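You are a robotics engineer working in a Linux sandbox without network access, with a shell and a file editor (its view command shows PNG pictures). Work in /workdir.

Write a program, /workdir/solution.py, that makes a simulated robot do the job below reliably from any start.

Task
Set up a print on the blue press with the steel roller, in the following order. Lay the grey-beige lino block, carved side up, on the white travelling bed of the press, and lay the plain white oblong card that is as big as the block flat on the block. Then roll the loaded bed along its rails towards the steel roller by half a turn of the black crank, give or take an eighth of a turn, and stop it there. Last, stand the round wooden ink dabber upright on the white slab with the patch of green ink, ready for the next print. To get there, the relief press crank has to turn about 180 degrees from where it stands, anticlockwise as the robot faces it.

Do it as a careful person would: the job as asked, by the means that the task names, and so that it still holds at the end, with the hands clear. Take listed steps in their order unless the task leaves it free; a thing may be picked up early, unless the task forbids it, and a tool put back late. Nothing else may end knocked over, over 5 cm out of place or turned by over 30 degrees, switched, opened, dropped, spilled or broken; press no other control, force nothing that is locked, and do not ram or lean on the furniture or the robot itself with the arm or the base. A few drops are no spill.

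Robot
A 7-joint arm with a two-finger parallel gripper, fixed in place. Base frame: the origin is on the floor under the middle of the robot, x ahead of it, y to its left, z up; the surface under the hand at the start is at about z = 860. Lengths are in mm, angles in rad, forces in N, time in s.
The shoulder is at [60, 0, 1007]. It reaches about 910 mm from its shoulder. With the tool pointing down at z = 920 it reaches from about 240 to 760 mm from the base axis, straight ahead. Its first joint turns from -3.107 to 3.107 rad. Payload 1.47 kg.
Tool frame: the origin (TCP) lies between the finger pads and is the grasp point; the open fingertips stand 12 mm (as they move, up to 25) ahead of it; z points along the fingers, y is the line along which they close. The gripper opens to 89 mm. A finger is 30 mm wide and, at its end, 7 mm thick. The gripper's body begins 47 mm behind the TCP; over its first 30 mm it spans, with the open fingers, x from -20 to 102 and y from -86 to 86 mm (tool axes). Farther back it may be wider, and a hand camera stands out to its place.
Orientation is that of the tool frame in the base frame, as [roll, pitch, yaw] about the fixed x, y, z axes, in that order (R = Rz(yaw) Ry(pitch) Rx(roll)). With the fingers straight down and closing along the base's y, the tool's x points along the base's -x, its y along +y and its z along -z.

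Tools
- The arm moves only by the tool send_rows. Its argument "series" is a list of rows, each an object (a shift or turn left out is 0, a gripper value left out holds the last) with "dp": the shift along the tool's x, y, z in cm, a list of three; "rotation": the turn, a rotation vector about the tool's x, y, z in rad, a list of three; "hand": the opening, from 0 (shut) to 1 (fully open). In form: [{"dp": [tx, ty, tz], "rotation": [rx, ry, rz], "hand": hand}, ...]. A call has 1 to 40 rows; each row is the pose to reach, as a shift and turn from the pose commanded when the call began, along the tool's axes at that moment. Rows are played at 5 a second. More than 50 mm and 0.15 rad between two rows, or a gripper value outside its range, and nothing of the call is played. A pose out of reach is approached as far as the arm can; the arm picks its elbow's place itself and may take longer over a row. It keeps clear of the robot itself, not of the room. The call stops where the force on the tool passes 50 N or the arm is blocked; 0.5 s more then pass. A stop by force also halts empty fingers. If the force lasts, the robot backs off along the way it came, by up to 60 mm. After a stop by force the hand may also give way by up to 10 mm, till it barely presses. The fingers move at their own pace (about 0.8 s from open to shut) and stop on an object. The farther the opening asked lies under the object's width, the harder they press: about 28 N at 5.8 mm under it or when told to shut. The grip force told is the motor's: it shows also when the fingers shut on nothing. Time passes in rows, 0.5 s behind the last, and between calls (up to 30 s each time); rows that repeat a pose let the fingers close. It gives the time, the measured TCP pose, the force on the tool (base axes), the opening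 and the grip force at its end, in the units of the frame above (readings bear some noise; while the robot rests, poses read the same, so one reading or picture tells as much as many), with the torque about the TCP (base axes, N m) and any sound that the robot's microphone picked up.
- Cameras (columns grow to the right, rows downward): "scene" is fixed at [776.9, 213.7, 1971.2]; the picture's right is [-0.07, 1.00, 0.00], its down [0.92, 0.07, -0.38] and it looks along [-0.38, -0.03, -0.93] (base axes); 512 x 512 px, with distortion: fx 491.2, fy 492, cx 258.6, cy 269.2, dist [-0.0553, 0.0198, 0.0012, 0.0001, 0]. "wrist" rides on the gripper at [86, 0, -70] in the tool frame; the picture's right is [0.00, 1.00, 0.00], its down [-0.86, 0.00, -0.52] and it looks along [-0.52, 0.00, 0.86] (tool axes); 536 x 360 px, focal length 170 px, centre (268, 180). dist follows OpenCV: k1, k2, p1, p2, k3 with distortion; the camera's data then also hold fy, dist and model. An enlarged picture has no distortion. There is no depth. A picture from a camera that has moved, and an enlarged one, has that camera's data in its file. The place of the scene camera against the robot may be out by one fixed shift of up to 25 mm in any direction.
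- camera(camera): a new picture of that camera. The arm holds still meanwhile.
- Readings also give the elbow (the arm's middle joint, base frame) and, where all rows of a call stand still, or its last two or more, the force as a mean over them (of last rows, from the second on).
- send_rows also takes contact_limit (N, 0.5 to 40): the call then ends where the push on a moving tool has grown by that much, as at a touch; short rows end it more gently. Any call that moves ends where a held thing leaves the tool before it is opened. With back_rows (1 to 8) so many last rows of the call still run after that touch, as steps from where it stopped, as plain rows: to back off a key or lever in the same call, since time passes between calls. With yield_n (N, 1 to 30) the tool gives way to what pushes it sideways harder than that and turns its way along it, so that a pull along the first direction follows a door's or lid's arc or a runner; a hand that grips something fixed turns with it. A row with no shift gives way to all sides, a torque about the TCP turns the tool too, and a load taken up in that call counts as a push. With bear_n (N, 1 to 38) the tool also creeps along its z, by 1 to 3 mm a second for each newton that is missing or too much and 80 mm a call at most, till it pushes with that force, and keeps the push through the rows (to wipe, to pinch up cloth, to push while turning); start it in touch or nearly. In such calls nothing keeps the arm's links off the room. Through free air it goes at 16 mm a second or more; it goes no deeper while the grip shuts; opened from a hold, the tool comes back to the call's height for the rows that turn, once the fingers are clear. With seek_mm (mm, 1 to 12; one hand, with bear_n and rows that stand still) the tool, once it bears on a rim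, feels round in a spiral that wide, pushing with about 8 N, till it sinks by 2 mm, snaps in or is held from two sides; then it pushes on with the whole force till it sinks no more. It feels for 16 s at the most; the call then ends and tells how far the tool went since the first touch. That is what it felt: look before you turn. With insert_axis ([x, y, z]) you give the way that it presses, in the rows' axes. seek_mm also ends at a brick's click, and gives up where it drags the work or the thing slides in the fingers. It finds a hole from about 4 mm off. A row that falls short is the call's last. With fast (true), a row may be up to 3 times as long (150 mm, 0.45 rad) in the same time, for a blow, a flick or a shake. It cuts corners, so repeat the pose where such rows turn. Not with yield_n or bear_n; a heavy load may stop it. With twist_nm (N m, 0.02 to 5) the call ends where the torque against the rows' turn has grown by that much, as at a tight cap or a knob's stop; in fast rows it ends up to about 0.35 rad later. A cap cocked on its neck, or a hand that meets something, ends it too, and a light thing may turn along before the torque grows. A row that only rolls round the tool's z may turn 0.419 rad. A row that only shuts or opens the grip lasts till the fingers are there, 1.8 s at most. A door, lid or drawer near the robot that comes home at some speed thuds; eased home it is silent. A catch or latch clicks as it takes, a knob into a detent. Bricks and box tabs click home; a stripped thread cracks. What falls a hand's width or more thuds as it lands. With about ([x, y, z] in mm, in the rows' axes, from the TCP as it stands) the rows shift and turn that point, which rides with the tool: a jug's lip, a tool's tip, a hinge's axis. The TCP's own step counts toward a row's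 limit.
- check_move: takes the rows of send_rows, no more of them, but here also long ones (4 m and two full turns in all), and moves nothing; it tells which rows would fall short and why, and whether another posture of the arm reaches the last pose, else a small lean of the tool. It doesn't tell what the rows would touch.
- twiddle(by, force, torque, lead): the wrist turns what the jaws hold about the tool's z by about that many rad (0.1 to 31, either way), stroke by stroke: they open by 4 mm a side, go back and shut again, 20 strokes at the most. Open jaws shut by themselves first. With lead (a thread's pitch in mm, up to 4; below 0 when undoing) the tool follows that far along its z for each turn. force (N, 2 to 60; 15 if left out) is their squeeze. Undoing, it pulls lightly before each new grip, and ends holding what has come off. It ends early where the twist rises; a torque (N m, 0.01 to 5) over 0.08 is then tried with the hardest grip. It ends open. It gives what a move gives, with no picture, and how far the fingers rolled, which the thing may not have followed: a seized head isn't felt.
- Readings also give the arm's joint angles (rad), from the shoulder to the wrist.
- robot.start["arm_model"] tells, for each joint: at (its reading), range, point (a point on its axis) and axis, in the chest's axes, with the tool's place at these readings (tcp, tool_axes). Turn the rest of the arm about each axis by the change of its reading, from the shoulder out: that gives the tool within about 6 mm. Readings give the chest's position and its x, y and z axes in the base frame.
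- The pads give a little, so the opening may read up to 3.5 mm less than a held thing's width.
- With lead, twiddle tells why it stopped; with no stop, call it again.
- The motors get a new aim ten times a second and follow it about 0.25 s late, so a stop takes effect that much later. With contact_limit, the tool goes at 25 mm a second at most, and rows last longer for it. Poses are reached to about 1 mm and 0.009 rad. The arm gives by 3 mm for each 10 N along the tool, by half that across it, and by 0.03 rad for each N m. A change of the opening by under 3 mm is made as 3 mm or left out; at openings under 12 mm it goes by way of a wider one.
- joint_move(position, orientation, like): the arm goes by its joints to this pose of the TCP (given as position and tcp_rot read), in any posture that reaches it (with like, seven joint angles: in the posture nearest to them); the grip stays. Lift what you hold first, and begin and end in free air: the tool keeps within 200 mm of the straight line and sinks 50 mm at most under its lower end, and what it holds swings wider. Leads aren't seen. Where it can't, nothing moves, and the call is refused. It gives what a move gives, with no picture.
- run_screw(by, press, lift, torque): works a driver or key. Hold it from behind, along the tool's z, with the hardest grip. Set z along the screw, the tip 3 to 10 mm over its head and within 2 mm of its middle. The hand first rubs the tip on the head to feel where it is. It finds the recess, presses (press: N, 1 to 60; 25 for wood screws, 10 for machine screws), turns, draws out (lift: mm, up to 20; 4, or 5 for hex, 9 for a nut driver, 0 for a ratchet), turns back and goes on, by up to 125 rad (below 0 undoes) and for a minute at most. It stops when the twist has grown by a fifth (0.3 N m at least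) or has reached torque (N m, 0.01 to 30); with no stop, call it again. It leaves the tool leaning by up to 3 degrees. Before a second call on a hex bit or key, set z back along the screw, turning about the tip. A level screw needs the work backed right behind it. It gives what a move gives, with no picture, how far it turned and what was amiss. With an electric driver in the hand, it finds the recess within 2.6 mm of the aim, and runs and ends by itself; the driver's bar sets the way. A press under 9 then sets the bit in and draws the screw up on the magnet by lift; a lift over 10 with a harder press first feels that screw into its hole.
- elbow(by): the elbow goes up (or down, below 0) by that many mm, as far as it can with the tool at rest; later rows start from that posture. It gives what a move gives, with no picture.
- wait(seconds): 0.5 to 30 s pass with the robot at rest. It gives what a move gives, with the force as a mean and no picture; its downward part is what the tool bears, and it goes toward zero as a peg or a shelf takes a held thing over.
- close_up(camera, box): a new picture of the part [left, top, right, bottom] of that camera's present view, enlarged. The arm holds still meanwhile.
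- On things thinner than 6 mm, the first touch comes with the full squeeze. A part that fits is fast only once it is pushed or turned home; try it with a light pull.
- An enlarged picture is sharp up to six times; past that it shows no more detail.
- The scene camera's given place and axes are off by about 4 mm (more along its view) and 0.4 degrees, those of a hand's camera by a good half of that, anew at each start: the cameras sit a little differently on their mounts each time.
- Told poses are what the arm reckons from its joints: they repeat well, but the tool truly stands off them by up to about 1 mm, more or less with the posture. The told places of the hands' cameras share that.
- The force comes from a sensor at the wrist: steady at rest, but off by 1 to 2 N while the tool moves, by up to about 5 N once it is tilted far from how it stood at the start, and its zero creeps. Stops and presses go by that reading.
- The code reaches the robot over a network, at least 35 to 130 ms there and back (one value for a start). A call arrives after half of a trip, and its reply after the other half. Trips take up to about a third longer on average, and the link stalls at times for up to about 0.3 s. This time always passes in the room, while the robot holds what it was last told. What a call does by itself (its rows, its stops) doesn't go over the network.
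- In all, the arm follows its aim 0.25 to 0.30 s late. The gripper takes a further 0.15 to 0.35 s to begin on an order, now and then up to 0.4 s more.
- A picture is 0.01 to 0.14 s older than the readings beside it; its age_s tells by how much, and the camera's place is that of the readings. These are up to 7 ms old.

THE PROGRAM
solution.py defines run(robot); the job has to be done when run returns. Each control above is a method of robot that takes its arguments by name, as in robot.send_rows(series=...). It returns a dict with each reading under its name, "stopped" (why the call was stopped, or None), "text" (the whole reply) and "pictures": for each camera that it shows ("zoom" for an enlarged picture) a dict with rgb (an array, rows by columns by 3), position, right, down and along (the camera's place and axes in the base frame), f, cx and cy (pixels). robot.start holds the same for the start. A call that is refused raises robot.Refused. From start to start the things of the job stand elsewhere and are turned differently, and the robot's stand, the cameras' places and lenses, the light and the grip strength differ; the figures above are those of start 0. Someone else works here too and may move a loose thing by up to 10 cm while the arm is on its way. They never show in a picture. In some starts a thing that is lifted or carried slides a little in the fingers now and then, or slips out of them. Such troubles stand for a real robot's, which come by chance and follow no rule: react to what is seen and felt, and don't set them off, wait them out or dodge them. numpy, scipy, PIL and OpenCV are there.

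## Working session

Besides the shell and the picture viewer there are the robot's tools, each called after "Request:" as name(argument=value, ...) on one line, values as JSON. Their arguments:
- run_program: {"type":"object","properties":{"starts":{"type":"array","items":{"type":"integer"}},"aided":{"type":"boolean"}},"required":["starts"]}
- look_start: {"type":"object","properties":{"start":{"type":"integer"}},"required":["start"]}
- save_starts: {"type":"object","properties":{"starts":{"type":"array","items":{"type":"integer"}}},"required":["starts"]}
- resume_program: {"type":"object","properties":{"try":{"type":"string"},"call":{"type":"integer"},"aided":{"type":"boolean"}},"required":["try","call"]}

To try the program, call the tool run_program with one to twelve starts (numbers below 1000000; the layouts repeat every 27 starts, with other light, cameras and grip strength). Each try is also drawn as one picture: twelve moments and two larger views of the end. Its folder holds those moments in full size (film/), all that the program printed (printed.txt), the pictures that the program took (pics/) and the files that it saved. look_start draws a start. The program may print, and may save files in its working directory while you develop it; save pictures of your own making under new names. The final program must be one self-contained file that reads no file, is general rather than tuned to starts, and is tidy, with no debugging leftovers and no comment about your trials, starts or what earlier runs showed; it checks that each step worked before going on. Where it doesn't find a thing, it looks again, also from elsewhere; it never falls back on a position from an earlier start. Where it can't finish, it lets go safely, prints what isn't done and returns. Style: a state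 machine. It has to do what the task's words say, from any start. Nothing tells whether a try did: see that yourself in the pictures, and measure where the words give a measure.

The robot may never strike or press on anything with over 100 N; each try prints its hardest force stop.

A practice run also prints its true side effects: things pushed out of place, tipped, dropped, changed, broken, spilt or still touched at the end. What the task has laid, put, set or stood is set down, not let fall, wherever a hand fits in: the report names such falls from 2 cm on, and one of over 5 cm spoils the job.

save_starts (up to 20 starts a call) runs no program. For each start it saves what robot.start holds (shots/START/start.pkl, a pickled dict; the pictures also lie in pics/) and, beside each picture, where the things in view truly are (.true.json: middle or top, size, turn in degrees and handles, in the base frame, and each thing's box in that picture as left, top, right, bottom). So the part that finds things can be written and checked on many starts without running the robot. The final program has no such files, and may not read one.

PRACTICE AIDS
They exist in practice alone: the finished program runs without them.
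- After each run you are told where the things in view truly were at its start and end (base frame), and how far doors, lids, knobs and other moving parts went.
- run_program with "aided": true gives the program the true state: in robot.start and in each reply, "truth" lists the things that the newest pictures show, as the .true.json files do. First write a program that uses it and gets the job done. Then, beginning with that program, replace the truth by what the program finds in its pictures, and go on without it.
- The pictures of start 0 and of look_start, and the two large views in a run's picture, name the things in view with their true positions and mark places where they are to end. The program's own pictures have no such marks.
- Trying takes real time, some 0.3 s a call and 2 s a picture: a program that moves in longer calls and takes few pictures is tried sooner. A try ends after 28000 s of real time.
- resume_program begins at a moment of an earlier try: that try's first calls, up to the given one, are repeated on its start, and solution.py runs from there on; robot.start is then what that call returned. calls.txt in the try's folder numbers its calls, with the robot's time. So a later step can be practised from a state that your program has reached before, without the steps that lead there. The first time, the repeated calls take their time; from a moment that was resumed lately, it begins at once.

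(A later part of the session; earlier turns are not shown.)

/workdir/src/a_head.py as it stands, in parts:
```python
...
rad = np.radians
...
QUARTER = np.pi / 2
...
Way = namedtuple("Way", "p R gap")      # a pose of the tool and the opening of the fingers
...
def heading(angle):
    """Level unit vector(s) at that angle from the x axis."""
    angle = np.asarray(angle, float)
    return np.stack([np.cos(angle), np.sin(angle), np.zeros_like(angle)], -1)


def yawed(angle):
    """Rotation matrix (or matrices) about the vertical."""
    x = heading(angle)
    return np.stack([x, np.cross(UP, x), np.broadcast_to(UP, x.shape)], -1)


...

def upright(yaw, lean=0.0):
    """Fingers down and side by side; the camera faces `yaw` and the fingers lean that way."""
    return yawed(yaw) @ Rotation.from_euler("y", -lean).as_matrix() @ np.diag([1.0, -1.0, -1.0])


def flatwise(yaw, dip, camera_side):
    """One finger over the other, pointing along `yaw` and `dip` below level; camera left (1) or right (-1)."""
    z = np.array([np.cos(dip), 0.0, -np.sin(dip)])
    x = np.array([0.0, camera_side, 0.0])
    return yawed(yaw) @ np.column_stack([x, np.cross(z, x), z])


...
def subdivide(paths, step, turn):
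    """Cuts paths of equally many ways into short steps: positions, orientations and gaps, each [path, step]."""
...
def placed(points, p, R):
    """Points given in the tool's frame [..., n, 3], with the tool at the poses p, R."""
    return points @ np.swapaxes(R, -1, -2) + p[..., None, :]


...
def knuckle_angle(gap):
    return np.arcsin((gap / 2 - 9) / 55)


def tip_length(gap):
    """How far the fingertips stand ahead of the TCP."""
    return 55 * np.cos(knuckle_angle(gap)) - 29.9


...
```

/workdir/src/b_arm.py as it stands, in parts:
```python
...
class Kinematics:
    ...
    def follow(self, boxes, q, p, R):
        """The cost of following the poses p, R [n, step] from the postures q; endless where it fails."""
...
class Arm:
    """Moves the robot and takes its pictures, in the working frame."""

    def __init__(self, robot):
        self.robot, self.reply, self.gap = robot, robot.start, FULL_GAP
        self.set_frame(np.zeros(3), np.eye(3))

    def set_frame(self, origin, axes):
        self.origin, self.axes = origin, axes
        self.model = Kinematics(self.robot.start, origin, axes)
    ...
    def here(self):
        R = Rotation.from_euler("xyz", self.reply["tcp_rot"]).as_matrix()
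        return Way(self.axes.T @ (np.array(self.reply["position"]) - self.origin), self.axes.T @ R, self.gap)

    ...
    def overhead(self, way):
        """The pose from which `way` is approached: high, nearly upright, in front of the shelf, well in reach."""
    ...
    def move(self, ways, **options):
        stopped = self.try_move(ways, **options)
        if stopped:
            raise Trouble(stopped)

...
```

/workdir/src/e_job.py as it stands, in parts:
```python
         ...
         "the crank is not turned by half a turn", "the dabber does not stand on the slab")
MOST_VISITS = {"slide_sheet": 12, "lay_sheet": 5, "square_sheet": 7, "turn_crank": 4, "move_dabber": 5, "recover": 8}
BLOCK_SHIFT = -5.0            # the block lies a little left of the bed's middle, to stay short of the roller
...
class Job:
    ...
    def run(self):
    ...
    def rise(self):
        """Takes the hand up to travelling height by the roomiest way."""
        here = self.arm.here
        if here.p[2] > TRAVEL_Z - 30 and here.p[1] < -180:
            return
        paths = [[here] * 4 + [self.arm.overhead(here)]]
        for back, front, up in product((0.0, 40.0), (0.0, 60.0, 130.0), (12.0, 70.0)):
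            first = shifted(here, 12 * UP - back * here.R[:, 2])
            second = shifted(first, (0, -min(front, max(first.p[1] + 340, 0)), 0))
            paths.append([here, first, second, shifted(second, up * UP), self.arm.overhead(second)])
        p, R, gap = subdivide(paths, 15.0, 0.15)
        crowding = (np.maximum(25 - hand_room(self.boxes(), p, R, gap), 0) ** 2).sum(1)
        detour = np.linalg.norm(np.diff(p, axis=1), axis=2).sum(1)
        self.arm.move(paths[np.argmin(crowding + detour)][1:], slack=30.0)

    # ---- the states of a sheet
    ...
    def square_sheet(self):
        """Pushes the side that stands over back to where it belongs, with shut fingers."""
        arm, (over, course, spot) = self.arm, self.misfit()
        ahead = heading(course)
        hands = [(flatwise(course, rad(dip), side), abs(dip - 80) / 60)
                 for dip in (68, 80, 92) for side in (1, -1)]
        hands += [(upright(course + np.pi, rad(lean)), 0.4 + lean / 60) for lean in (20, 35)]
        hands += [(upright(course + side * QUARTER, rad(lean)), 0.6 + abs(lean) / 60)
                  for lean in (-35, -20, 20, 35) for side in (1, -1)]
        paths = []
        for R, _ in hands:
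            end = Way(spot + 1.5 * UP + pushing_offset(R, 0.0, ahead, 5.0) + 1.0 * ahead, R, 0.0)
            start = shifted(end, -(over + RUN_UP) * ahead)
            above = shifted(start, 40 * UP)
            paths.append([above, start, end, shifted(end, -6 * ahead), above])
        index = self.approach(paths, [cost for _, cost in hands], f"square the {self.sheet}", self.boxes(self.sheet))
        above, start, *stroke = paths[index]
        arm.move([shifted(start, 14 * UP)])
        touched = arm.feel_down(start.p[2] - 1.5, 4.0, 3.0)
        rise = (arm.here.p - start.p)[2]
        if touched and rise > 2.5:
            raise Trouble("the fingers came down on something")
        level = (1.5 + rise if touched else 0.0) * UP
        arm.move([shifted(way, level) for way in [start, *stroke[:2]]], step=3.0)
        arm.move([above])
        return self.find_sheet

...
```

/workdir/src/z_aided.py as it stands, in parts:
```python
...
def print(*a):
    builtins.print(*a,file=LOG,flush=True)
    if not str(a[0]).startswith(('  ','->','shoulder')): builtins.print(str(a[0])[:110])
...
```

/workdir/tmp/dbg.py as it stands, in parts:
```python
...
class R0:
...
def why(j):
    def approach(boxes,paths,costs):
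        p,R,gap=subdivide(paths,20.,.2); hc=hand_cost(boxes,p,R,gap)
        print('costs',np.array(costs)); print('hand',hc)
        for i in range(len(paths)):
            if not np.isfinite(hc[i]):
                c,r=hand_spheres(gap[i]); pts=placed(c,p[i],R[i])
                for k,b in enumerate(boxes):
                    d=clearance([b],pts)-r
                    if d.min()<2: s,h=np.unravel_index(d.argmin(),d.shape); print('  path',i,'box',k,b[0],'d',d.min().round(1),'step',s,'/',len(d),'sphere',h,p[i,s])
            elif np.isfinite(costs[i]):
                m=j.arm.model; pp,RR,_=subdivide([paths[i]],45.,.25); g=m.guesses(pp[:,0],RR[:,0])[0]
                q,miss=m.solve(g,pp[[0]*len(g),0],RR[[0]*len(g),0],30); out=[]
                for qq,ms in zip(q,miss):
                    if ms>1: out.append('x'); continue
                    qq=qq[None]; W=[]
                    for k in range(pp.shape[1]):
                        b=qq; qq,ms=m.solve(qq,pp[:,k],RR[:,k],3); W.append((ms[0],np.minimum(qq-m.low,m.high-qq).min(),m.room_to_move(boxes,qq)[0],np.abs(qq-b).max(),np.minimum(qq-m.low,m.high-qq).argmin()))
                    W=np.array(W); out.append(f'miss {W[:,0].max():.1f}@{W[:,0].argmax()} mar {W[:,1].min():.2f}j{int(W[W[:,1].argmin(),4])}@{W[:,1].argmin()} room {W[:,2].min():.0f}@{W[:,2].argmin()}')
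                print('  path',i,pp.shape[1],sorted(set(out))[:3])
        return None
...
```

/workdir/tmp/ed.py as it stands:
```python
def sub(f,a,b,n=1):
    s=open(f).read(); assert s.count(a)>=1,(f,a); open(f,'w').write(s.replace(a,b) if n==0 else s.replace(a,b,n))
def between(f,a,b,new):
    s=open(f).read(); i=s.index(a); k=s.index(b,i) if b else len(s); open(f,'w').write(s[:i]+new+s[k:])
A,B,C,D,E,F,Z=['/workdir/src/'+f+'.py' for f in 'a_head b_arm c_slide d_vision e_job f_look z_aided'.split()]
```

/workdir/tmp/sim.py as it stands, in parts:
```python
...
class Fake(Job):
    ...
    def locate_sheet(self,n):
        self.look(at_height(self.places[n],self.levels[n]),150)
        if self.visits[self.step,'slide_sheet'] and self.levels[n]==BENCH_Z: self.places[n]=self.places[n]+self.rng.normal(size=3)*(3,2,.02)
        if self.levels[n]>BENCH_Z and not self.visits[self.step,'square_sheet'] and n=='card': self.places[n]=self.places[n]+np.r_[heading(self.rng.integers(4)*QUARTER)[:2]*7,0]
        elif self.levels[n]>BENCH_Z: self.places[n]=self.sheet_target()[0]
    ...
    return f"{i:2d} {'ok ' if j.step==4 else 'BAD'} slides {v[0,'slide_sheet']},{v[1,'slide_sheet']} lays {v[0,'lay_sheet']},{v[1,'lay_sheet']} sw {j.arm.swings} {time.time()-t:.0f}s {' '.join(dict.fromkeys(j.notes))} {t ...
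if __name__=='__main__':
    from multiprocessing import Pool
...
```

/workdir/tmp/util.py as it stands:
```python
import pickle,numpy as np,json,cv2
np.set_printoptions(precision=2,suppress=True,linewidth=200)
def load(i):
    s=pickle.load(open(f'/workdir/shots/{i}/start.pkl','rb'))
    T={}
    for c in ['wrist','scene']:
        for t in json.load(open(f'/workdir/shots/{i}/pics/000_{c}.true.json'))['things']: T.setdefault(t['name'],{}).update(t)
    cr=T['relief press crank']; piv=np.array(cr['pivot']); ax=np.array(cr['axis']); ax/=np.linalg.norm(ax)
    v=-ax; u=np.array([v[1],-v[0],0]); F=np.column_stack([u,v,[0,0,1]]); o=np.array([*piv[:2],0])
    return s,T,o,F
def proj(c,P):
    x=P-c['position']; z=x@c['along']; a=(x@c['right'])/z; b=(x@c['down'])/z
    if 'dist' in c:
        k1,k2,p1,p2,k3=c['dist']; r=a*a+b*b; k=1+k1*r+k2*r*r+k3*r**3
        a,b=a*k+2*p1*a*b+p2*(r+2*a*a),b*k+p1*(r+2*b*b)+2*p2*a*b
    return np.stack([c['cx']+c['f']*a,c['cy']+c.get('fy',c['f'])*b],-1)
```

```bash
cd /workdir; cat > tmp/t.py <<'EOF'
import sys; sys.argv=['x']
exec(open('/workdir/tmp/sim.py').read().split("if __name__")[0])
W=open('/workdir/tmp/dbg.py').read(); W=W[W.index('def why'):].replace("p,R,gap=subdivide(paths","paths=[[j.arm.overhead(p[0]),*p,j.arm.overhead(p[-1])] for p in paths]; p,R,gap=subdivide(paths"); exec(W)
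def dbg(i,seed):
    j=Fake(i,np.random.default_rng(seed*100+i),seed>0); real=j.arm.approach; n=[0]
    def ap(b,p,c):
        r=real(b,p,c); f=sys._getframe(1).f_code.co_name
        if r is None and f!='slide_sheet' and not n[0]:
            n[0]=1; print('FAIL',i,f,{k:v.round(1) for k,v in j.places.items()}); why(j); j.arm.approach(b,p,c); j.arm.approach=ap
        return r
    j.arm.approach=ap; j.run()
dbg(16,0); dbg(2,1)
EOF
python tmp/t.py | cut -c1-200
```

```text
FAIL 16 lay_sheet {'card': array([-125.6, -361.4,    0. ]), 'slab': array([ 248. , -272. ,    1.4]), 'dabber': array([-251. , -140. ,   -0.3]), 'block': array([-168.,    0.,    0.])}
costs [0.26 0.77 1.22 1.72 1.42 1.92 1.22 1.72 0.26 0.77 1.22 1.72 1.42 1.92 1.22 1.72]
hand [0.41 0.41 0.41 0.41 0.41 0.41 0.41 0.41 0.41 0.41 0.41 0.41 0.41 0.41 0.41 0.41]
  path 0 42 ['miss 1128.4@35 mar 0.00j3@5 room -101@11', 'miss 567.3@11 mar 0.00j3@5 room -94@12', 'miss 954.0@18 mar 0.00j3@5 room -89@18']
  path 1 43 ['miss 1101.1@40 mar 0.00j3@5 room -101@11', 'miss 567.3@11 mar 0.00j3@5 room -94@12', 'miss 954.0@18 mar 0.00j3@5 room -89@18']
  path 2 41 ['miss 1114.6@35 mar 0.00j3@5 room -101@11', 'miss 567.3@11 mar 0.00j3@5 room -94@12', 'miss 954.0@18 mar 0.00j3@5 room -89@18']
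  path 3 42 ['miss 1083.6@37 mar 0.00j3@5 room -101@11', 'miss 567.3@11 mar 0.00j3@5 room -94@12', 'miss 954.0@18 mar 0.00j3@5 room -89@18']
  path 4 42 ['miss 1131.8@35 mar 0.00j3@5 room -101@11', 'miss 567.3@11 mar 0.00j3@5 room -94@12', 'miss 954.0@18 mar 0.00j3@5 room -89@18']
  path 5 43 ['miss 1093.9@38 mar 0.00j3@5 room -101@11', 'miss 567.3@11 mar 0.00j3@5 room -94@12', 'miss 954.0@18 mar 0.00j3@5 room -89@18']
  path 6 41 ['miss 1100.3@35 mar 0.00j3@5 room -101@11', 'miss 567.3@11 mar 0.00j3@5 room -94@12', 'miss 954.0@18 mar 0.00j3@5 room -89@18']
  path 7 42 ['miss 1077.3@36 mar 0.00j3@5 room -101@11', 'miss 567.3@11 mar 0.00j3@5 room -94@12', 'miss 954.0@18 mar 0.00j3@5 room -89@18']
  path 8 42 ['miss 1148.3@33 mar 0.00j3@5 room -98@11', 'miss 1148.4@33 mar 0.00j3@5 room -98@11', 'miss 228.7@9 mar 0.00j3@5 room -75@22']
  path 9 43 ['miss 1026.1@21 mar 0.00j3@5 room -98@21', 'miss 1147.9@33 mar 0.00j3@5 room -98@11', 'miss 228.7@9 mar 0.00j3@5 room -69@10']
  path 10 41 ['miss 1032.9@21 mar 0.00j3@5 room -107@21', 'miss 1157.5@34 mar 0.00j3@5 room -98@11', 'miss 228.7@9 mar 0.00j3@5 room -69@10']
  path 11 42 ['miss 1033.5@21 mar 0.00j3@5 room -85@21', 'miss 1116.3@34 mar 0.00j3@5 room -98@11', 'miss 228.7@9 mar 0.00j3@5 room -69@10']
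  path 12 42 ['miss 1000.4@21 mar 0.00j3@5 room -78@20', 'miss 1133.8@34 mar 0.00j3@5 room -98@11', 'miss 228.7@9 mar 0.00j3@5 room -69@10']
  path 13 43 ['miss 1025.2@21 mar 0.00j3@5 room -95@21', 'miss 1128.2@32 mar 0.00j3@5 room -98@11', 'miss 1128.3@32 mar 0.00j3@5 room -98@11']
  path 14 41 ['miss 1039.1@21 mar 0.00j3@5 room -96@21', 'miss 1118.5@31 mar 0.00j3@5 room -98@11', 'miss 228.7@9 mar 0.00j3@5 room -69@10']
  path 15 42 ['miss 1036.1@21 mar 0.00j3@5 room -98@21', 'miss 1103.1@31 mar 0.00j3@5 room -98@11', 'miss 228.7@9 mar 0.00j3@5 room -69@10']
Done: the block and the card lie on the bed, the crank is turned and the dabber stands on the ink.
FAIL 2 approach {'slab': array([ 342.9, -317.5,    1. ]), 'dabber': array([-256. , -263. ,    3.5]), 'block': array([-168.,    0.,    0.]), 'card': array([-161.,    0.,    0.])}
costs [0.2  0.2  0.   0.   0.2  0.2  0.73 0.98 1.18 1.18 0.93 0.93 0.93 0.93 1.18 1.18]
hand [ inf  inf  inf  inf 1.54 1.54 0.27 0.34  inf  inf  inf  inf  inf  inf  inf  inf]
  path 0 box 11 [  0.   0. 506.] d -19.1 step 21 / 46 sphere 8 [-78.31   0.   972.33]
  path 0 box 12 [   0. -103.  527.] d -21.0 step 21 / 46 sphere 5 [-78.31   0.   972.33]
  path 1 box 11 [  0.   0. 506.] d -19.1 step 21 / 46 sphere 15 [-78.31   0.   972.33]
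  path 1 box 13 [  0. 103. 527.] d -21.0 step 21 / 46 sphere 5 [-78.31   0.   972.33]
  path 2 box 11 [  0.   0. 506.] d -8.9 step 21 / 46 sphere 8 [-81.83   0.   972.53]
  path 2 box 12 [   0. -103.  527.] d -7.8 step 21 / 46 sphere 5 [-81.83   0.   972.53]
  path 3 box 11 [  0.   0. 506.] d -8.9 step 21 / 46 sphere 15 [-81.83   0.   972.53]
  path 3 box 13 [  0. 103. 527.] d -7.8 step 21 / 46 sphere 5 [-81.83   0.   972.53]
  path 4 19 ['miss 300.8@18 mar 0.00j3@15 room 88@18', 'miss 301.7@18 mar 0.00j3@15 room 74@17', 'miss 305.3@18 mar 0.00j3@15 room 116@10']
  path 5 19 ['miss 300.8@18 mar 0.00j3@15 room 87@18', 'miss 300.9@18 mar 0.00j3@15 room 90@18', 'miss 301.3@18 mar 0.00j3@15 room 75@17']
  path 6 17 ['miss 377.6@16 mar 0.00j3@13 room 25@15', 'miss 377.8@16 mar 0.00j3@13 room 24@15', 'miss 384.3@16 mar 0.00j3@13 room 42@15']
  path 7 17 ['miss 43.8@10 mar 0.15j3@6 room 64@8', 'miss 43.9@6 mar 0.13j3@6 room 65@8', 'miss 44.8@10 mar 0.15j3@6 room 63@8']
  path 8 box 11 [  0.   0. 506.] d -0.8 step 21 / 46 sphere 8 [-82.8    2.58 976.63]
  path 8 box 12 [   0. -103.  527.] d 1.0 step 21 / 46 sphere 7 [-82.8    2.58 976.63]
  path 9 box 3 [   0.   387.5 1250. ] d -8.1 step 19 / 46 sphere 2 [ -82.8    -2.58 1016.63]
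  path 9 box 4 [   0.  310. 1905.] d 1.0 step 12 / 46 sphere 2 [-103.61 -128.53 1062.08]
  path 9 box 11 [  0.   0. 506.] d -0.8 step 21 / 46 sphere 15 [-82.8   -2.58 976.63]
  path 9 box 13 [  0. 103. 527.] d 1.0 step 21 / 46 sphere 14 [-82.8   -2.58 976.63]
  path 10 box 11 [  0.   0. 506.] d 1.0 step 21 / 46 sphere 8 [-83.5    8.41 975.86]
  path 11 box 4 [   0.  310. 1905.] d -3.2 step 15 / 46 sphere 2 [ -94.72  -76.46 1042.  ]
  path 11 box 11 [  0.   0. 506.] d 1.0 step 21 / 46 sphere 15 [-83.5   -8.41 975.86]
  path 12 box 4 [   0.  310. 1905.] d -3.2 step 15 / 46 sphere 2 [ -94.72  -76.46 1042.  ]
  path 12 box 11 [  0.   0. 506.] d 1.0 step 21 / 46 sphere 8 [-83.5   -8.41 975.86]
  path 13 box 11 [  0.   0. 506.] d 1.0 step 21 / 46 sphere 15 [-83.5    8.41 975.86]
  path 14 box 3 [   0.   387.5 1250. ] d -8.1 step 19 / 46 sphere 2 [ -82.8    -2.58 1016.63]
  path 14 box 4 [   0.  310. 1905.] d 1.0 step 12 / 46 sphere 2 [-103.61 -128.53 1062.08]
  path 14 box 11 [  0.   0. 506.] d -0.8 step 21 / 46 sphere 8 [-82.8   -2.58 976.63]
  path 14 box 13 [  0. 103. 527.] d 1.0 step 21 / 46 sphere 7 [-82.8   -2.58 976.63]
  path 15 box 11 [  0.   0. 506.] d -0.8 step 21 / 46 sphere 15 [-82.8    2.58 976.63]
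  path 15 box 12 [   0. -103.  527.] d 1.0 step 21 / 46 sphere 14 [-82.8    2.58 976.63]
square_sheet: no way for the arm to square the card
Done: the block and the card lie on the bed, the crank is turned and the dabber stands on the ink.
```

```bash
cd /workdir; python - <<'EOF'
exec(open('/workdir/tmp/ed.py').read())
between(E,"        hands = [(flatwise(course, rad(dip), side), abs(dip - 80) / 60)","        paths = []\n        for R, _ in hands:\n            end = Way(spot",'''        outward = np.arctan2(*(spot - arm.model.shoulder)[1::-1])
        hands = [(leaning(outward, out) @ leaning(course, along) @ upright(course + k * QUARTER),
                  abs(along - rad(12)) + 1.5 * out + 0.5 * (k % 2 == 0))
                 for out, along, k in product(rad([0, 18, 32]), rad([22, 10, -2, -20]), range(4))]
''')
sub(A,'''def upright(yaw, lean=0.0):
    """Fingers down and side by side; the camera faces `yaw` and the fingers lean that way."""
    return yawed(yaw) @ Rotation.from_euler("y", -lean).as_matrix() @ np.diag([1.0, -1.0, -1.0])
''','''def leaning(course, lean):
    """The turn that swings fingers which point down towards `course`."""
    return Rotation.from_rotvec(lean * heading(course - QUARTER)).as_matrix()


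def upright(yaw, lean=0.0):
    """Fingers down and side by side; the camera faces `yaw` and the fingers lean that way."""
    return leaning(yaw, lean) @ yawed(yaw) @ np.diag([1.0, -1.0, -1.0])
''')
sub(E,'''        self.arm.move(paths[np.argmin(crowding + detour)][1:], slack=30.0)
''','''        strain = self.arm.model.follow([], np.tile(self.arm.posture, (len(paths), 1)), p[:, 3:], R[:, 3:])
        self.arm.move(paths[np.argmin(crowding + detour + 100 * np.minimum(strain, 20))][1:], slack=30.0)
''')
sub(E,'"lay_sheet": 5','"lay_sheet": 9')
EOF
export OMP_NUM_THREADS=1 OPENBLAS_NUM_THREADS=1; python tmp/sim.py 1 2 5 12; for s in 2 3; do python tmp/sim.py $s | grep -v 'ok  slides [123],[123] lays [12],[12] sw .. [0-9]*s [a-z]*@[-0-9,]* $'; done
```

```text
 2 ok  slides 1,1 lays 1,1 sw 22 9s block@103,-255,81 
 5 ok  slides 1,2 lays 1,1 sw 24 8s block@85,-250,51 
12 ok  slides 2,2 lays 1,1 sw 26 10s block@96,-263,25 
18 ok  slides 1,4 lays 1,1 sw 34 11s card@-96,-199,-10 
15 ok  slides 2,7 lays 1,1 sw 35 14s card@-143,-191,12 ['slide_sheet: no push brings the card to the edge']
17 ok  slides 5,1 lays 1,1 sw 30 15s block@93,-184,-90 
26 ok  slides 4,1 lays 1,1 sw 28 13s block@26,-254,-11 
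```

```bash
cd /workdir; python - <<'EOF'
import sys; sys.path.insert(0,'tmp')
from util import *
ims=[]
for i in range(27):
    s,T,o,F=load(i); row=[]
    us,vs=np.meshgrid(np.arange(-480,520,4.),np.arange(200,-440,-4.))
    for c in ['scene','wrist']:
        P=np.stack([us,vs,np.full(us.shape,900.)],-1)@F.T+o; pic=s['pictures'][c]; uv=proj(pic,P).astype(np.float32)
        uv[(P-pic['position'])@pic['along']<50]=-9
        row.append(cv2.remap(pic['rgb'],uv[...,0],uv[...,1],cv2.INTER_LINEAR))
    im=np.ascontiguousarray(np.hstack(row)[...,::-1]); cv2.putText(im,str(i),(3,14),0,.5,(0,0,255),2); ims.append(im)
cv2.imwrite('tmp/a.png',np.vstack([np.hstack(ims[k:k+3]) for k in range(0,27,3)]))
EOF
```

```text
(no output)
```

View /workdir/tmp/a.png

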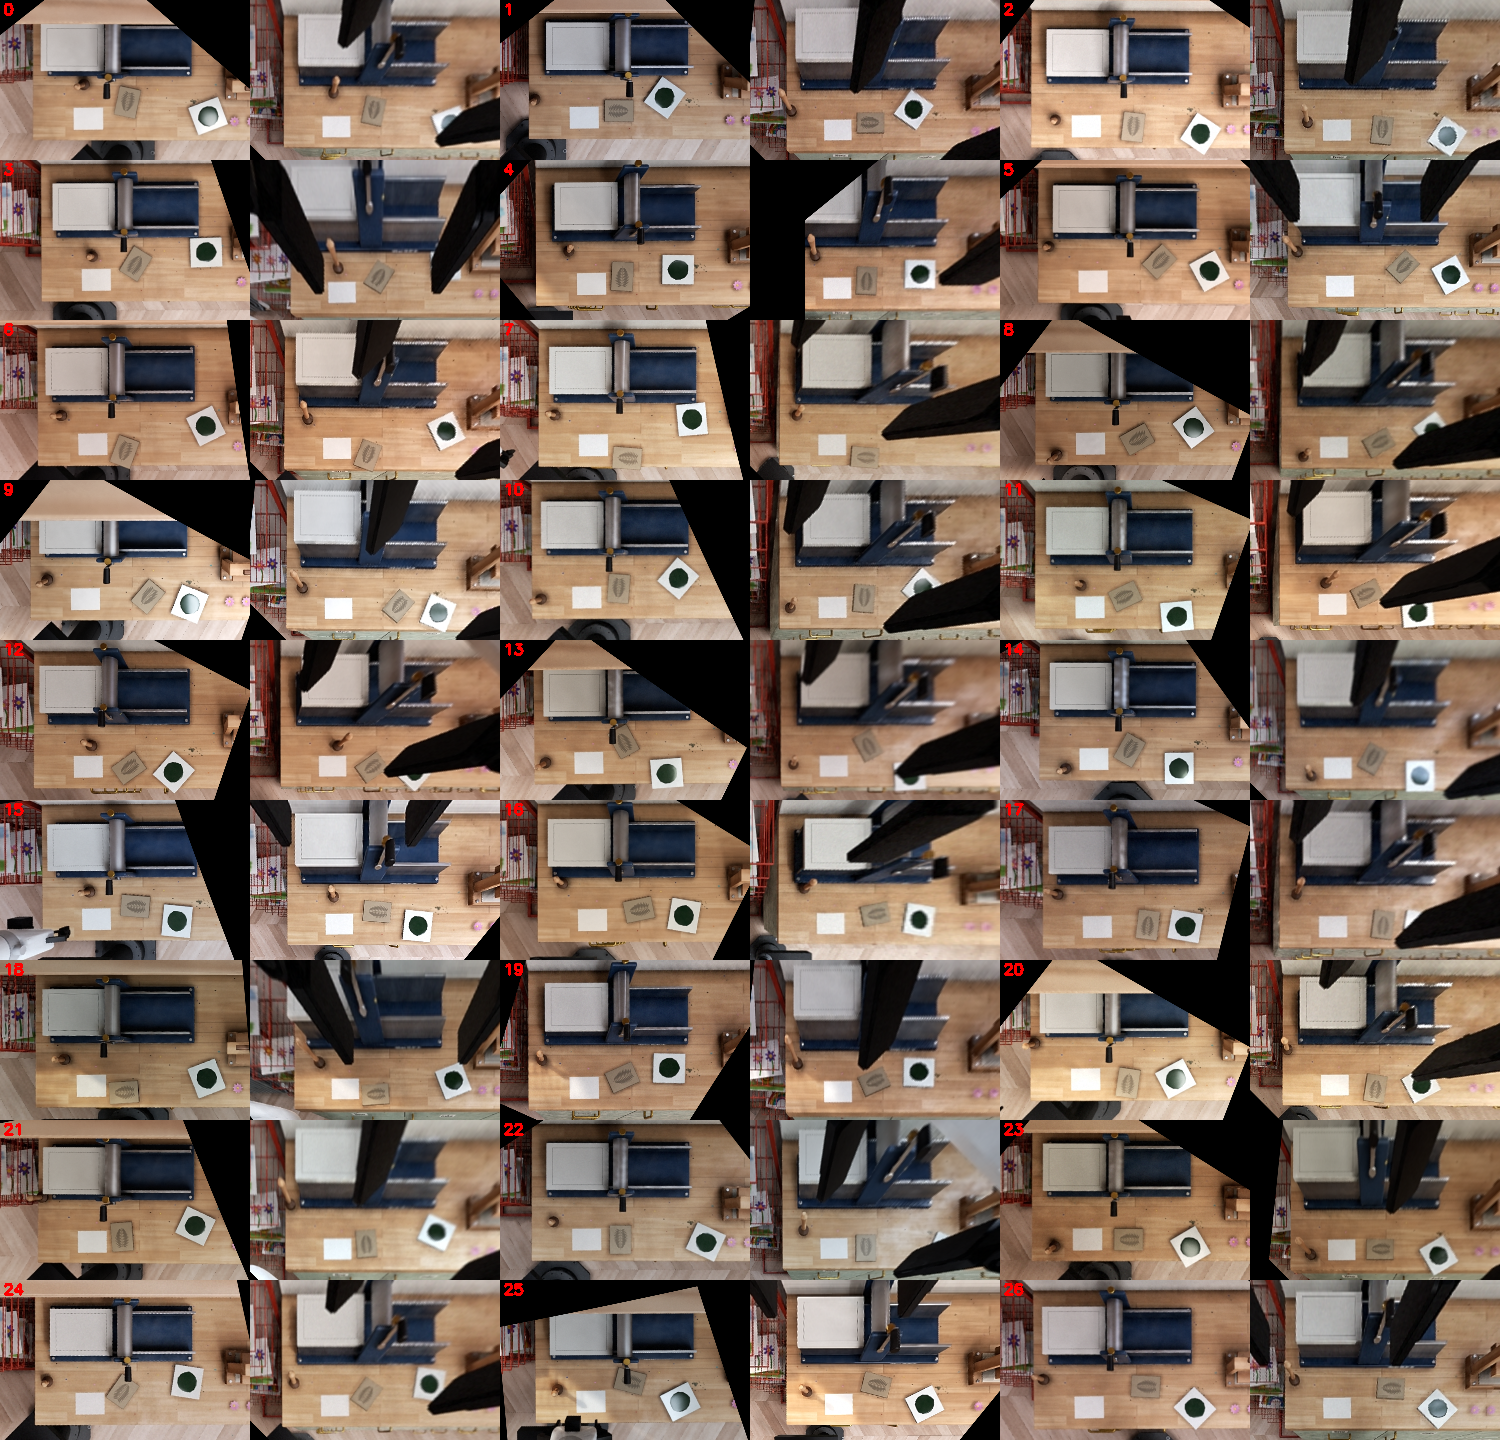

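```bash
cd /workdir; cat > tmp/data.py <<'EOF'
import sys,glob,pickle; sys.path.insert(0,'/workdir/tmp')
from util import *
N={'block':'lino block','card':'printing card','slab':'ink slab','dabber':'ink dabber','bed':'relief press bed top'}
def conv(T,o,F):
    out={}
    for k,n in N.items():
        if n in T:
            t=T[n]; c=F.T@(np.array(t.get('centre',t.get('top')))-o); out[k]=(np.array([c[0],c[1],np.radians(t['yaw'])-np.arctan2(F[1,0],F[0,0])]),t['foot_top_z'] if 'foot_top_z' in t else (946,946))
    return out
def views(pat='01[5-7]*'):
    for f in sorted(glob.glob(f'/workdir/runs/{pat}/views.pkl')):
        for i,v in enumerate(pickle.load(open(f,'rb'))):
            v['id']=f.split('/')[-2]+f':{i}'; v['T']=conv(v['truth'],v['origin'],v['axes']); yield v
def shots(L=range(27)):
    for i in L:
        s,T,o,F=load(i)
        for c in ('scene','wrist'): yield dict(id=f'{i}{c}',pic=s['pictures'][c],origin=o,axes=F,T=conv(T,o,F),start=s)
EOF
cat > tmp/t.py <<'EOF'
from data import *
rng=np.random.default_rng(0); D={}
def samp(v,P):
    pic=v['pic']; Q=P@v['axes'].T+v['origin']; uv=proj(pic,Q); h,w=pic['rgb'].shape[:2]
    ok=((Q-pic['position'])@pic['along']>30)&(uv[:,0]>1)&(uv[:,0]<w-2)&(uv[:,1]>1)&(uv[:,1]<(h-2 if 'dist' in pic else 205))
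    im=cv2.GaussianBlur(pic['rgb'].astype(np.float32),(0,0),.8); L=np.log(im[uv[ok,1].round().astype(int),uv[ok,0].round().astype(int)]+4)
    return np.column_stack([L[:,0]-L[:,1],L[:,1]-L[:,2],L.mean(1)])
def rect(p,hx,hy,z,n=60):
    a=rng.uniform(-1,1,(n,2))*(hx,hy); c,s=np.cos(p[2]),np.sin(p[2]); return np.column_stack([p[0]+c*a[:,0]-s*a[:,1],p[1]+s*a[:,0]+c*a[:,1],np.full(n,z)])
W=[]
for v in list(views())+[s for s in shots() if 'scene' in s['id']]:
    w=samp(v,rect((30,-250,0),380,120,860,1500))
    if len(w)<150: continue
    ref=np.median(w,0); W.append(ref); T=v['T']
    R={'floor':rect((0,-450,0),300,30,860,30)}
    P=rect((30,-250,0),380,120,860,80)
    for k in T:
        if k!='bed': P=P[np.hypot(*(P[:,:2]-T[k][0][:2]).T)>100]
    R['wood']=P
    for k in ('block','card'):
        if k in T and T[k][1][0]<870: R[k]=rect(T[k][0],52,37,T[k][1][1])
    if 'slab' in T:
        R['ink']=rect(T['slab'][0],22,22,868,20); P=rect(T['slab'][0],60,55,868); R['slab']=P[np.hypot(*(P[:,:2]-T['slab'][0][:2]).T)>55]
    if 'block' in T and T['block'][1][0]>900 and T.get('card',(0,(0,)))[1][0]<900: R['blockbed']=rect(T['block'][0],52,37,952)
    if 'bed' in T: R['bed']=rect(T['bed'][0]+(-90,0,0),15,60,946,20)
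    R['blue']=rect((170,0,0),80,40,872,20)
    for k,P in R.items(): D.setdefault(k,[]).append(samp(v,P)-ref)
W=np.array(W); print('ref',np.percentile(W,[0,10,50,90,100],axis=0).T)
col=dict(wood=(0,140,255),floor=(200,100,255),block=(0,90,90),blockbed=(0,200,200),card=(255,0,0),slab=(255,200,0),ink=(0,160,0),bed=(120,120,120),blue=(120,0,0))
im=np.full((560,1500,3),255,np.uint8)
for k,d in D.items():
    d=np.vstack(d); print(k,len(d),np.percentile(d,[2,16,50,84,98],axis=0).T.round(2).tolist())
    for x in d[rng.permutation(len(d))[:1500]]:
        cv2.circle(im,(int(520+x[0]*900),int(130-x[1]*700)),1,col[k],-1); cv2.circle(im,(int(1300+(x[0]+x[1])*500),int(200-x[2]*250)),1,col[k],-1)
for n,k in enumerate(col): cv2.putText(im,k,(5,20+18*n),0,.6,col[k],2)
cv2.imwrite('/workdir/tmp/a.png',im)
EOF
cd tmp; python t.py
```

```text
ref [[0.15 0.2  0.23 0.28 0.32]
 [0.16 0.21 0.25 0.28 0.35]
 [4.5  4.71 4.91 5.04 5.22]]
floor 2163 [[-0.27, -0.21, -0.12, -0.07, 0.0], [-0.38, -0.29, -0.2, -0.16, -0.09], [-2.72, -1.69, 0.09, 0.28, 0.41]]
wood 4558 [[-0.1, -0.04, 0.01, 0.05, 0.09], [-0.11, -0.04, 0.0, 0.04, 0.08], [-0.53, -0.14, 0.01, 0.14, 0.3]]
block 6228 [[-0.13, -0.11, -0.09, -0.07, 0.0], [-0.13, -0.1, -0.08, -0.06, -0.0], [-0.53, -0.31, -0.12, 0.01, 0.12]]
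card 7311 [[-0.26, -0.23, -0.21, -0.19, -0.03], [-0.29, -0.27, -0.25, -0.23, -0.04], [0.06, 0.33, 0.4, 0.48, 0.66]]
ink 1918 [[-1.0, -0.78, -0.6, -0.33, 0.1], [-0.24, -0.18, 0.05, 0.18, 0.39], [-1.86, -1.55, -1.23, -0.33, 0.29]]
slab 1520 [[-0.32, -0.28, -0.24, -0.2, 0.01], [-0.31, -0.29, -0.26, -0.22, -0.01], [-0.32, 0.37, 0.48, 0.58, 0.7]]
bed 1159 [[-0.25, -0.22, -0.19, -0.16, -0.07], [-0.27, -0.25, -0.21, -0.19, -0.12], [-0.25, 0.12, 0.23, 0.32, 0.42]]
blue 1138 [[-0.69, -0.6, -0.49, -0.2, -0.07], [-0.73, -0.67, -0.58, -0.27, -0.13], [-1.52, -1.24, -1.04, -0.51, 0.11]]
blockbed 360 [[-0.22, -0.15, -0.1, -0.04, -0.02], [-0.21, -0.13, -0.06, -0.0, 0.02], [-0.62, -0.4, -0.27, -0.16, 0.04]]
```

View /workdir/tmp/a.png

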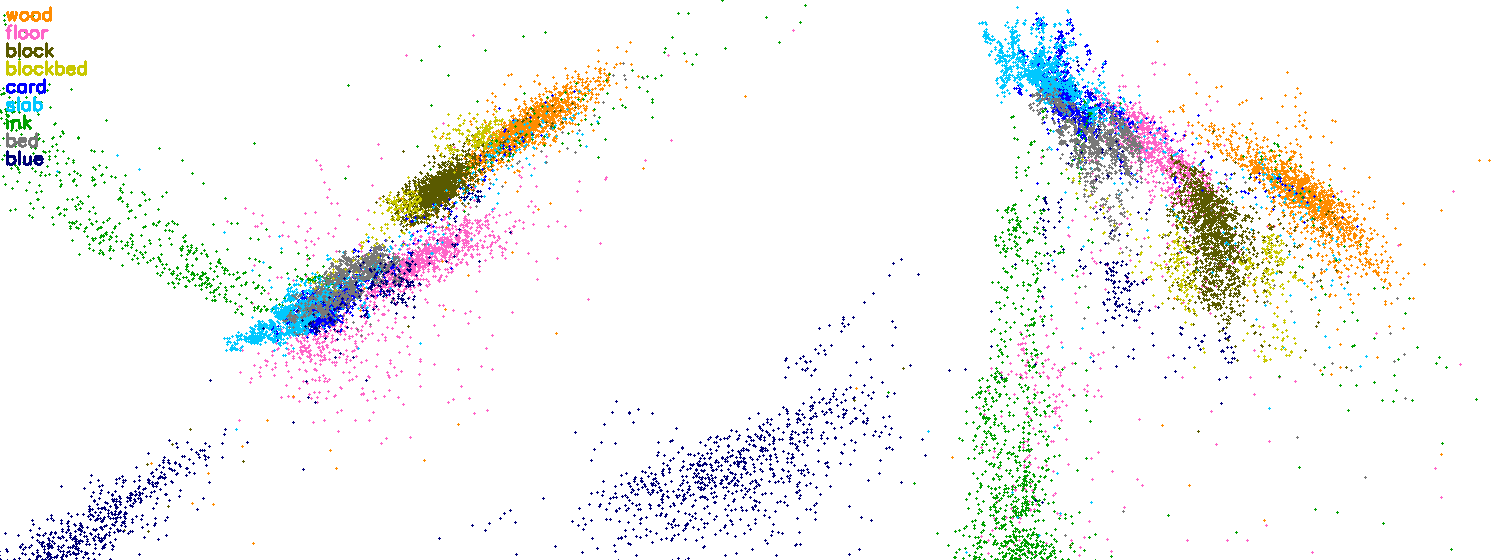

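```bash
cd /workdir; f=$(ls runs/*/pics/*zoom*.json | tail -1); echo $f; cat $f | tr -d ' \n' | cut -c1-600; echo; ls runs/*/pics/*zoom*.png | wc -l; python - <<'EOF'
import cv2,glob
L=sorted(glob.glob('/workdir/runs/*/pics/*zoom*.png')); print([(f.split('/')[-3][:3]+f.split('/')[-1][:3],cv2.imread(f).shape[:2]) for f in L][:30])
EOF
cat > src/d_vision.py <<'EOF'
# ---------------------------------------------------------------- seeing
# Colours are (lightness, warmth, pinkness) on a log scale, and are judged against the surface round a thing.

COLOUR_AXES = np.array([[1 / 3, 1, 1], [1 / 3, 0, -2], [1 / 3, -1, 1]], np.float32)
Sighting = namedtuple("Sighting", "pose support seen")     # support: the share of the seen outline that shows


class View:
    """A picture placed in the arm's working frame; what the hand hides in a wrist picture is left out."""

    def __init__(self, picture, arm, from_wrist=True):
        self.eye = arm.axes.T @ (picture["position"] - arm.origin)
        self.frame = arm.axes.T @ np.column_stack([picture[axis] for axis in ("right", "down", "along")])
        self.focal = np.array([picture["f"], picture.get("fy", picture["f"])])
        self.centre = np.array([picture["cx"], picture["cy"]])
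        self.distortion = picture.get("dist", (0.0,) * 5)
        blur = max(0.4, picture["f"] / 600) if from_wrist else 0.6
        self.image = np.log(cv2.GaussianBlur(picture["rgb"].astype(np.float32), (0, 0), blur) + 8) @ COLOUR_AXES
        if from_wrist:
            self.hide_hand(arm.here._replace(gap=arm.reply["finger_gap"]))

    def hide_hand(self, hand):
        p, R, gap = hand
        tip, swing = tip_length(gap), knuckle_angle(gap) + rad(27)
        knuckle_y, knuckle_z = 23 + 55 * np.sin(swing), 55 * np.cos(swing) - 97
        heel = [(gap / 2 - 2, tip - 52), (gap / 2 + 22, tip - 42)]
        knuckle = [(knuckle_y + 10, knuckle_z + 10), (knuckle_y + 10, knuckle_z - 10), (knuckle_y - 35, knuckle_z - 15)]
        parts = [heel + [(gap / 2 - 2, tip + 2), (gap / 2 + 9, tip + 2), (gap / 2 + 16, tip - 10)], heel + knuckle]
        hulls = [[(x, side * y, z) for x in (-17, 17) for y, z in part] for part in parts for side in (-1, 1)]
        hulls.append([(x, y, z) for x, z in ((30, -47), (55, -66)) for y in (-75, 75)])
        hidden = np.zeros(self.image.shape[:2], np.uint8)
        for hull in hulls:
            cv2.fillConvexPoly(hidden, cv2.convexHull(self.pixels(placed(np.array(hull), p, R)).astype(np.int32)), 1)
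        self.image[hidden > 0] = np.nan

    def pixels(self, points):
        x, y, depth = np.moveaxis((points - self.eye) @ self.frame, -1, 0)
        x, y = (np.clip(value / np.maximum(depth, 1.0), -9, 9) for value in (x, y))
        k1, k2, p1, p2, k3 = self.distortion
        r2 = np.minimum(x * x + y * y, 1.0)
        radial = 1 + r2 * (k1 + r2 * (k2 + r2 * k3))
        bent = np.stack([x * radial + 2 * p1 * x * y + p2 * (r2 + 2 * x * x),
                         y * radial + 2 * p2 * x * y + p1 * (r2 + 2 * y * y)], -1)
        return np.where(depth[..., None] > 1, bent * self.focal + self.centre, -1000)

    def colours(self, points):
        """The colours at which points [..., n, 3] are seen; NaN out of sight."""
        pixels = self.pixels(points).astype(np.float32)
        found = cv2.remap(self.image, pixels.reshape(-1, *pixels.shape[-2:]), None, cv2.INTER_LINEAR,
                          borderValue=(np.nan,) * 3)
        return found.reshape(points.shape)
EOF
cat > tmp/vis.py <<'EOF'
import sys; sys.path.insert(0,'/workdir/tmp')
from data import *
exec(''.join(open(f'/workdir/src/{f}.py').read() for f in ['a_head','b_arm','c_slide','d_vision']))
class A0: pass
def mk(v,key='pic',frame=None):
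    a=A0(); a.origin,a.axes=frame or (v['origin'],v['axes'])
    if 'start' in v:
        s=v['start']; a.here=Way(a.axes.T@(np.array(s['position'])-a.origin),a.axes.T@Rotation.from_euler('xyz',s['tcp_rot']).as_matrix(),89.); a.reply=s
    else:
        p,R,g=v['here']; a.here=Way(a.axes.T@(v['axes']@p+v['origin']-a.origin),a.axes.T@v['axes']@R,g); a.reply={'finger_gap':v['gap']}
    return View(v[key],a,'dist' not in v[key])
def sheetimg(ims,cols,out='/workdir/tmp/a.png'):
    h=max(i.shape[0] for i in ims); w=max(i.shape[1] for i in ims)
    M=np.zeros((-(-len(ims)//cols)*h,cols*w,3),np.uint8)
    for n,im in enumerate(ims): M[n//cols*h:n//cols*h+im.shape[0],n%cols*w:n%cols*w+im.shape[1]]=im[...,::-1]
    cv2.imwrite(out,M)
EOF
cat > tmp/t.py <<'EOF'
from vis import *
got={}
for v in views(): 
    g=int(round(v['gap']/15))
    if g not in got or v['pic']['rgb'][200:].mean()>got[g]['pic']['rgb'][200:].mean(): got[g]=v
ims=[]
for g,v in sorted(got.items()):
    V=mk(v); im=v['pic']['rgb'].copy(); c,_=cv2.findContours(np.isnan(V.image[...,0]).astype(np.uint8),cv2.RETR_LIST,cv2.CHAIN_APPROX_NONE); cv2.drawContours(im,c,-1,(0,255,0),1); ims.append(im[160:]); print(v['gap'])
sheetimg(ims,2)
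EOF
cd tmp; python t.py
```

```text
runs/013_start1/pics/082_zoom.json
{"position":[646.5,300.0,1188.8],"right":[0.7094,-0.7048,0.0044],"down":[-0.6959,-0.7014,-0.1537],"along":[0.1114,0.1059,-0.9881],"f":506.3,"cx":268.0,"cy":180.0,"age_s":0.029}

41
[('004003', (360, 536)), ('004004', (360, 536)), ('004010', (360, 536)), ('005005', (360, 536)), ('005009', (360, 536)), ('005012', (360, 536)), ('005016', (360, 536)), ('010016', (512, 512)), ('010019', (512, 512)), ('010022', (512, 512)), ('010024', (512, 512)), ('010028', (512, 512)), ('010031', (512, 512)), ('010033', (512, 512)), ('010035', (512, 512)), ('010054', (512, 512)), ('010056', (512, 512)), ('010059', (512, 512)), ('010062', (512, 512)), ('010066', (512, 512)), ('010069', (512, 512)), ('010071', (512, 512)), ('010073', (512, 512)), ('010080', (360, 536)), ('011005', (512, 512)), ('011006', (512, 512)), ('011010', (512, 512)), ('011011', (512, 512)), ('011013', (512, 512)), ('011014', (512, 512))]
0.0
36.1
46.9
59.6
88.8
```

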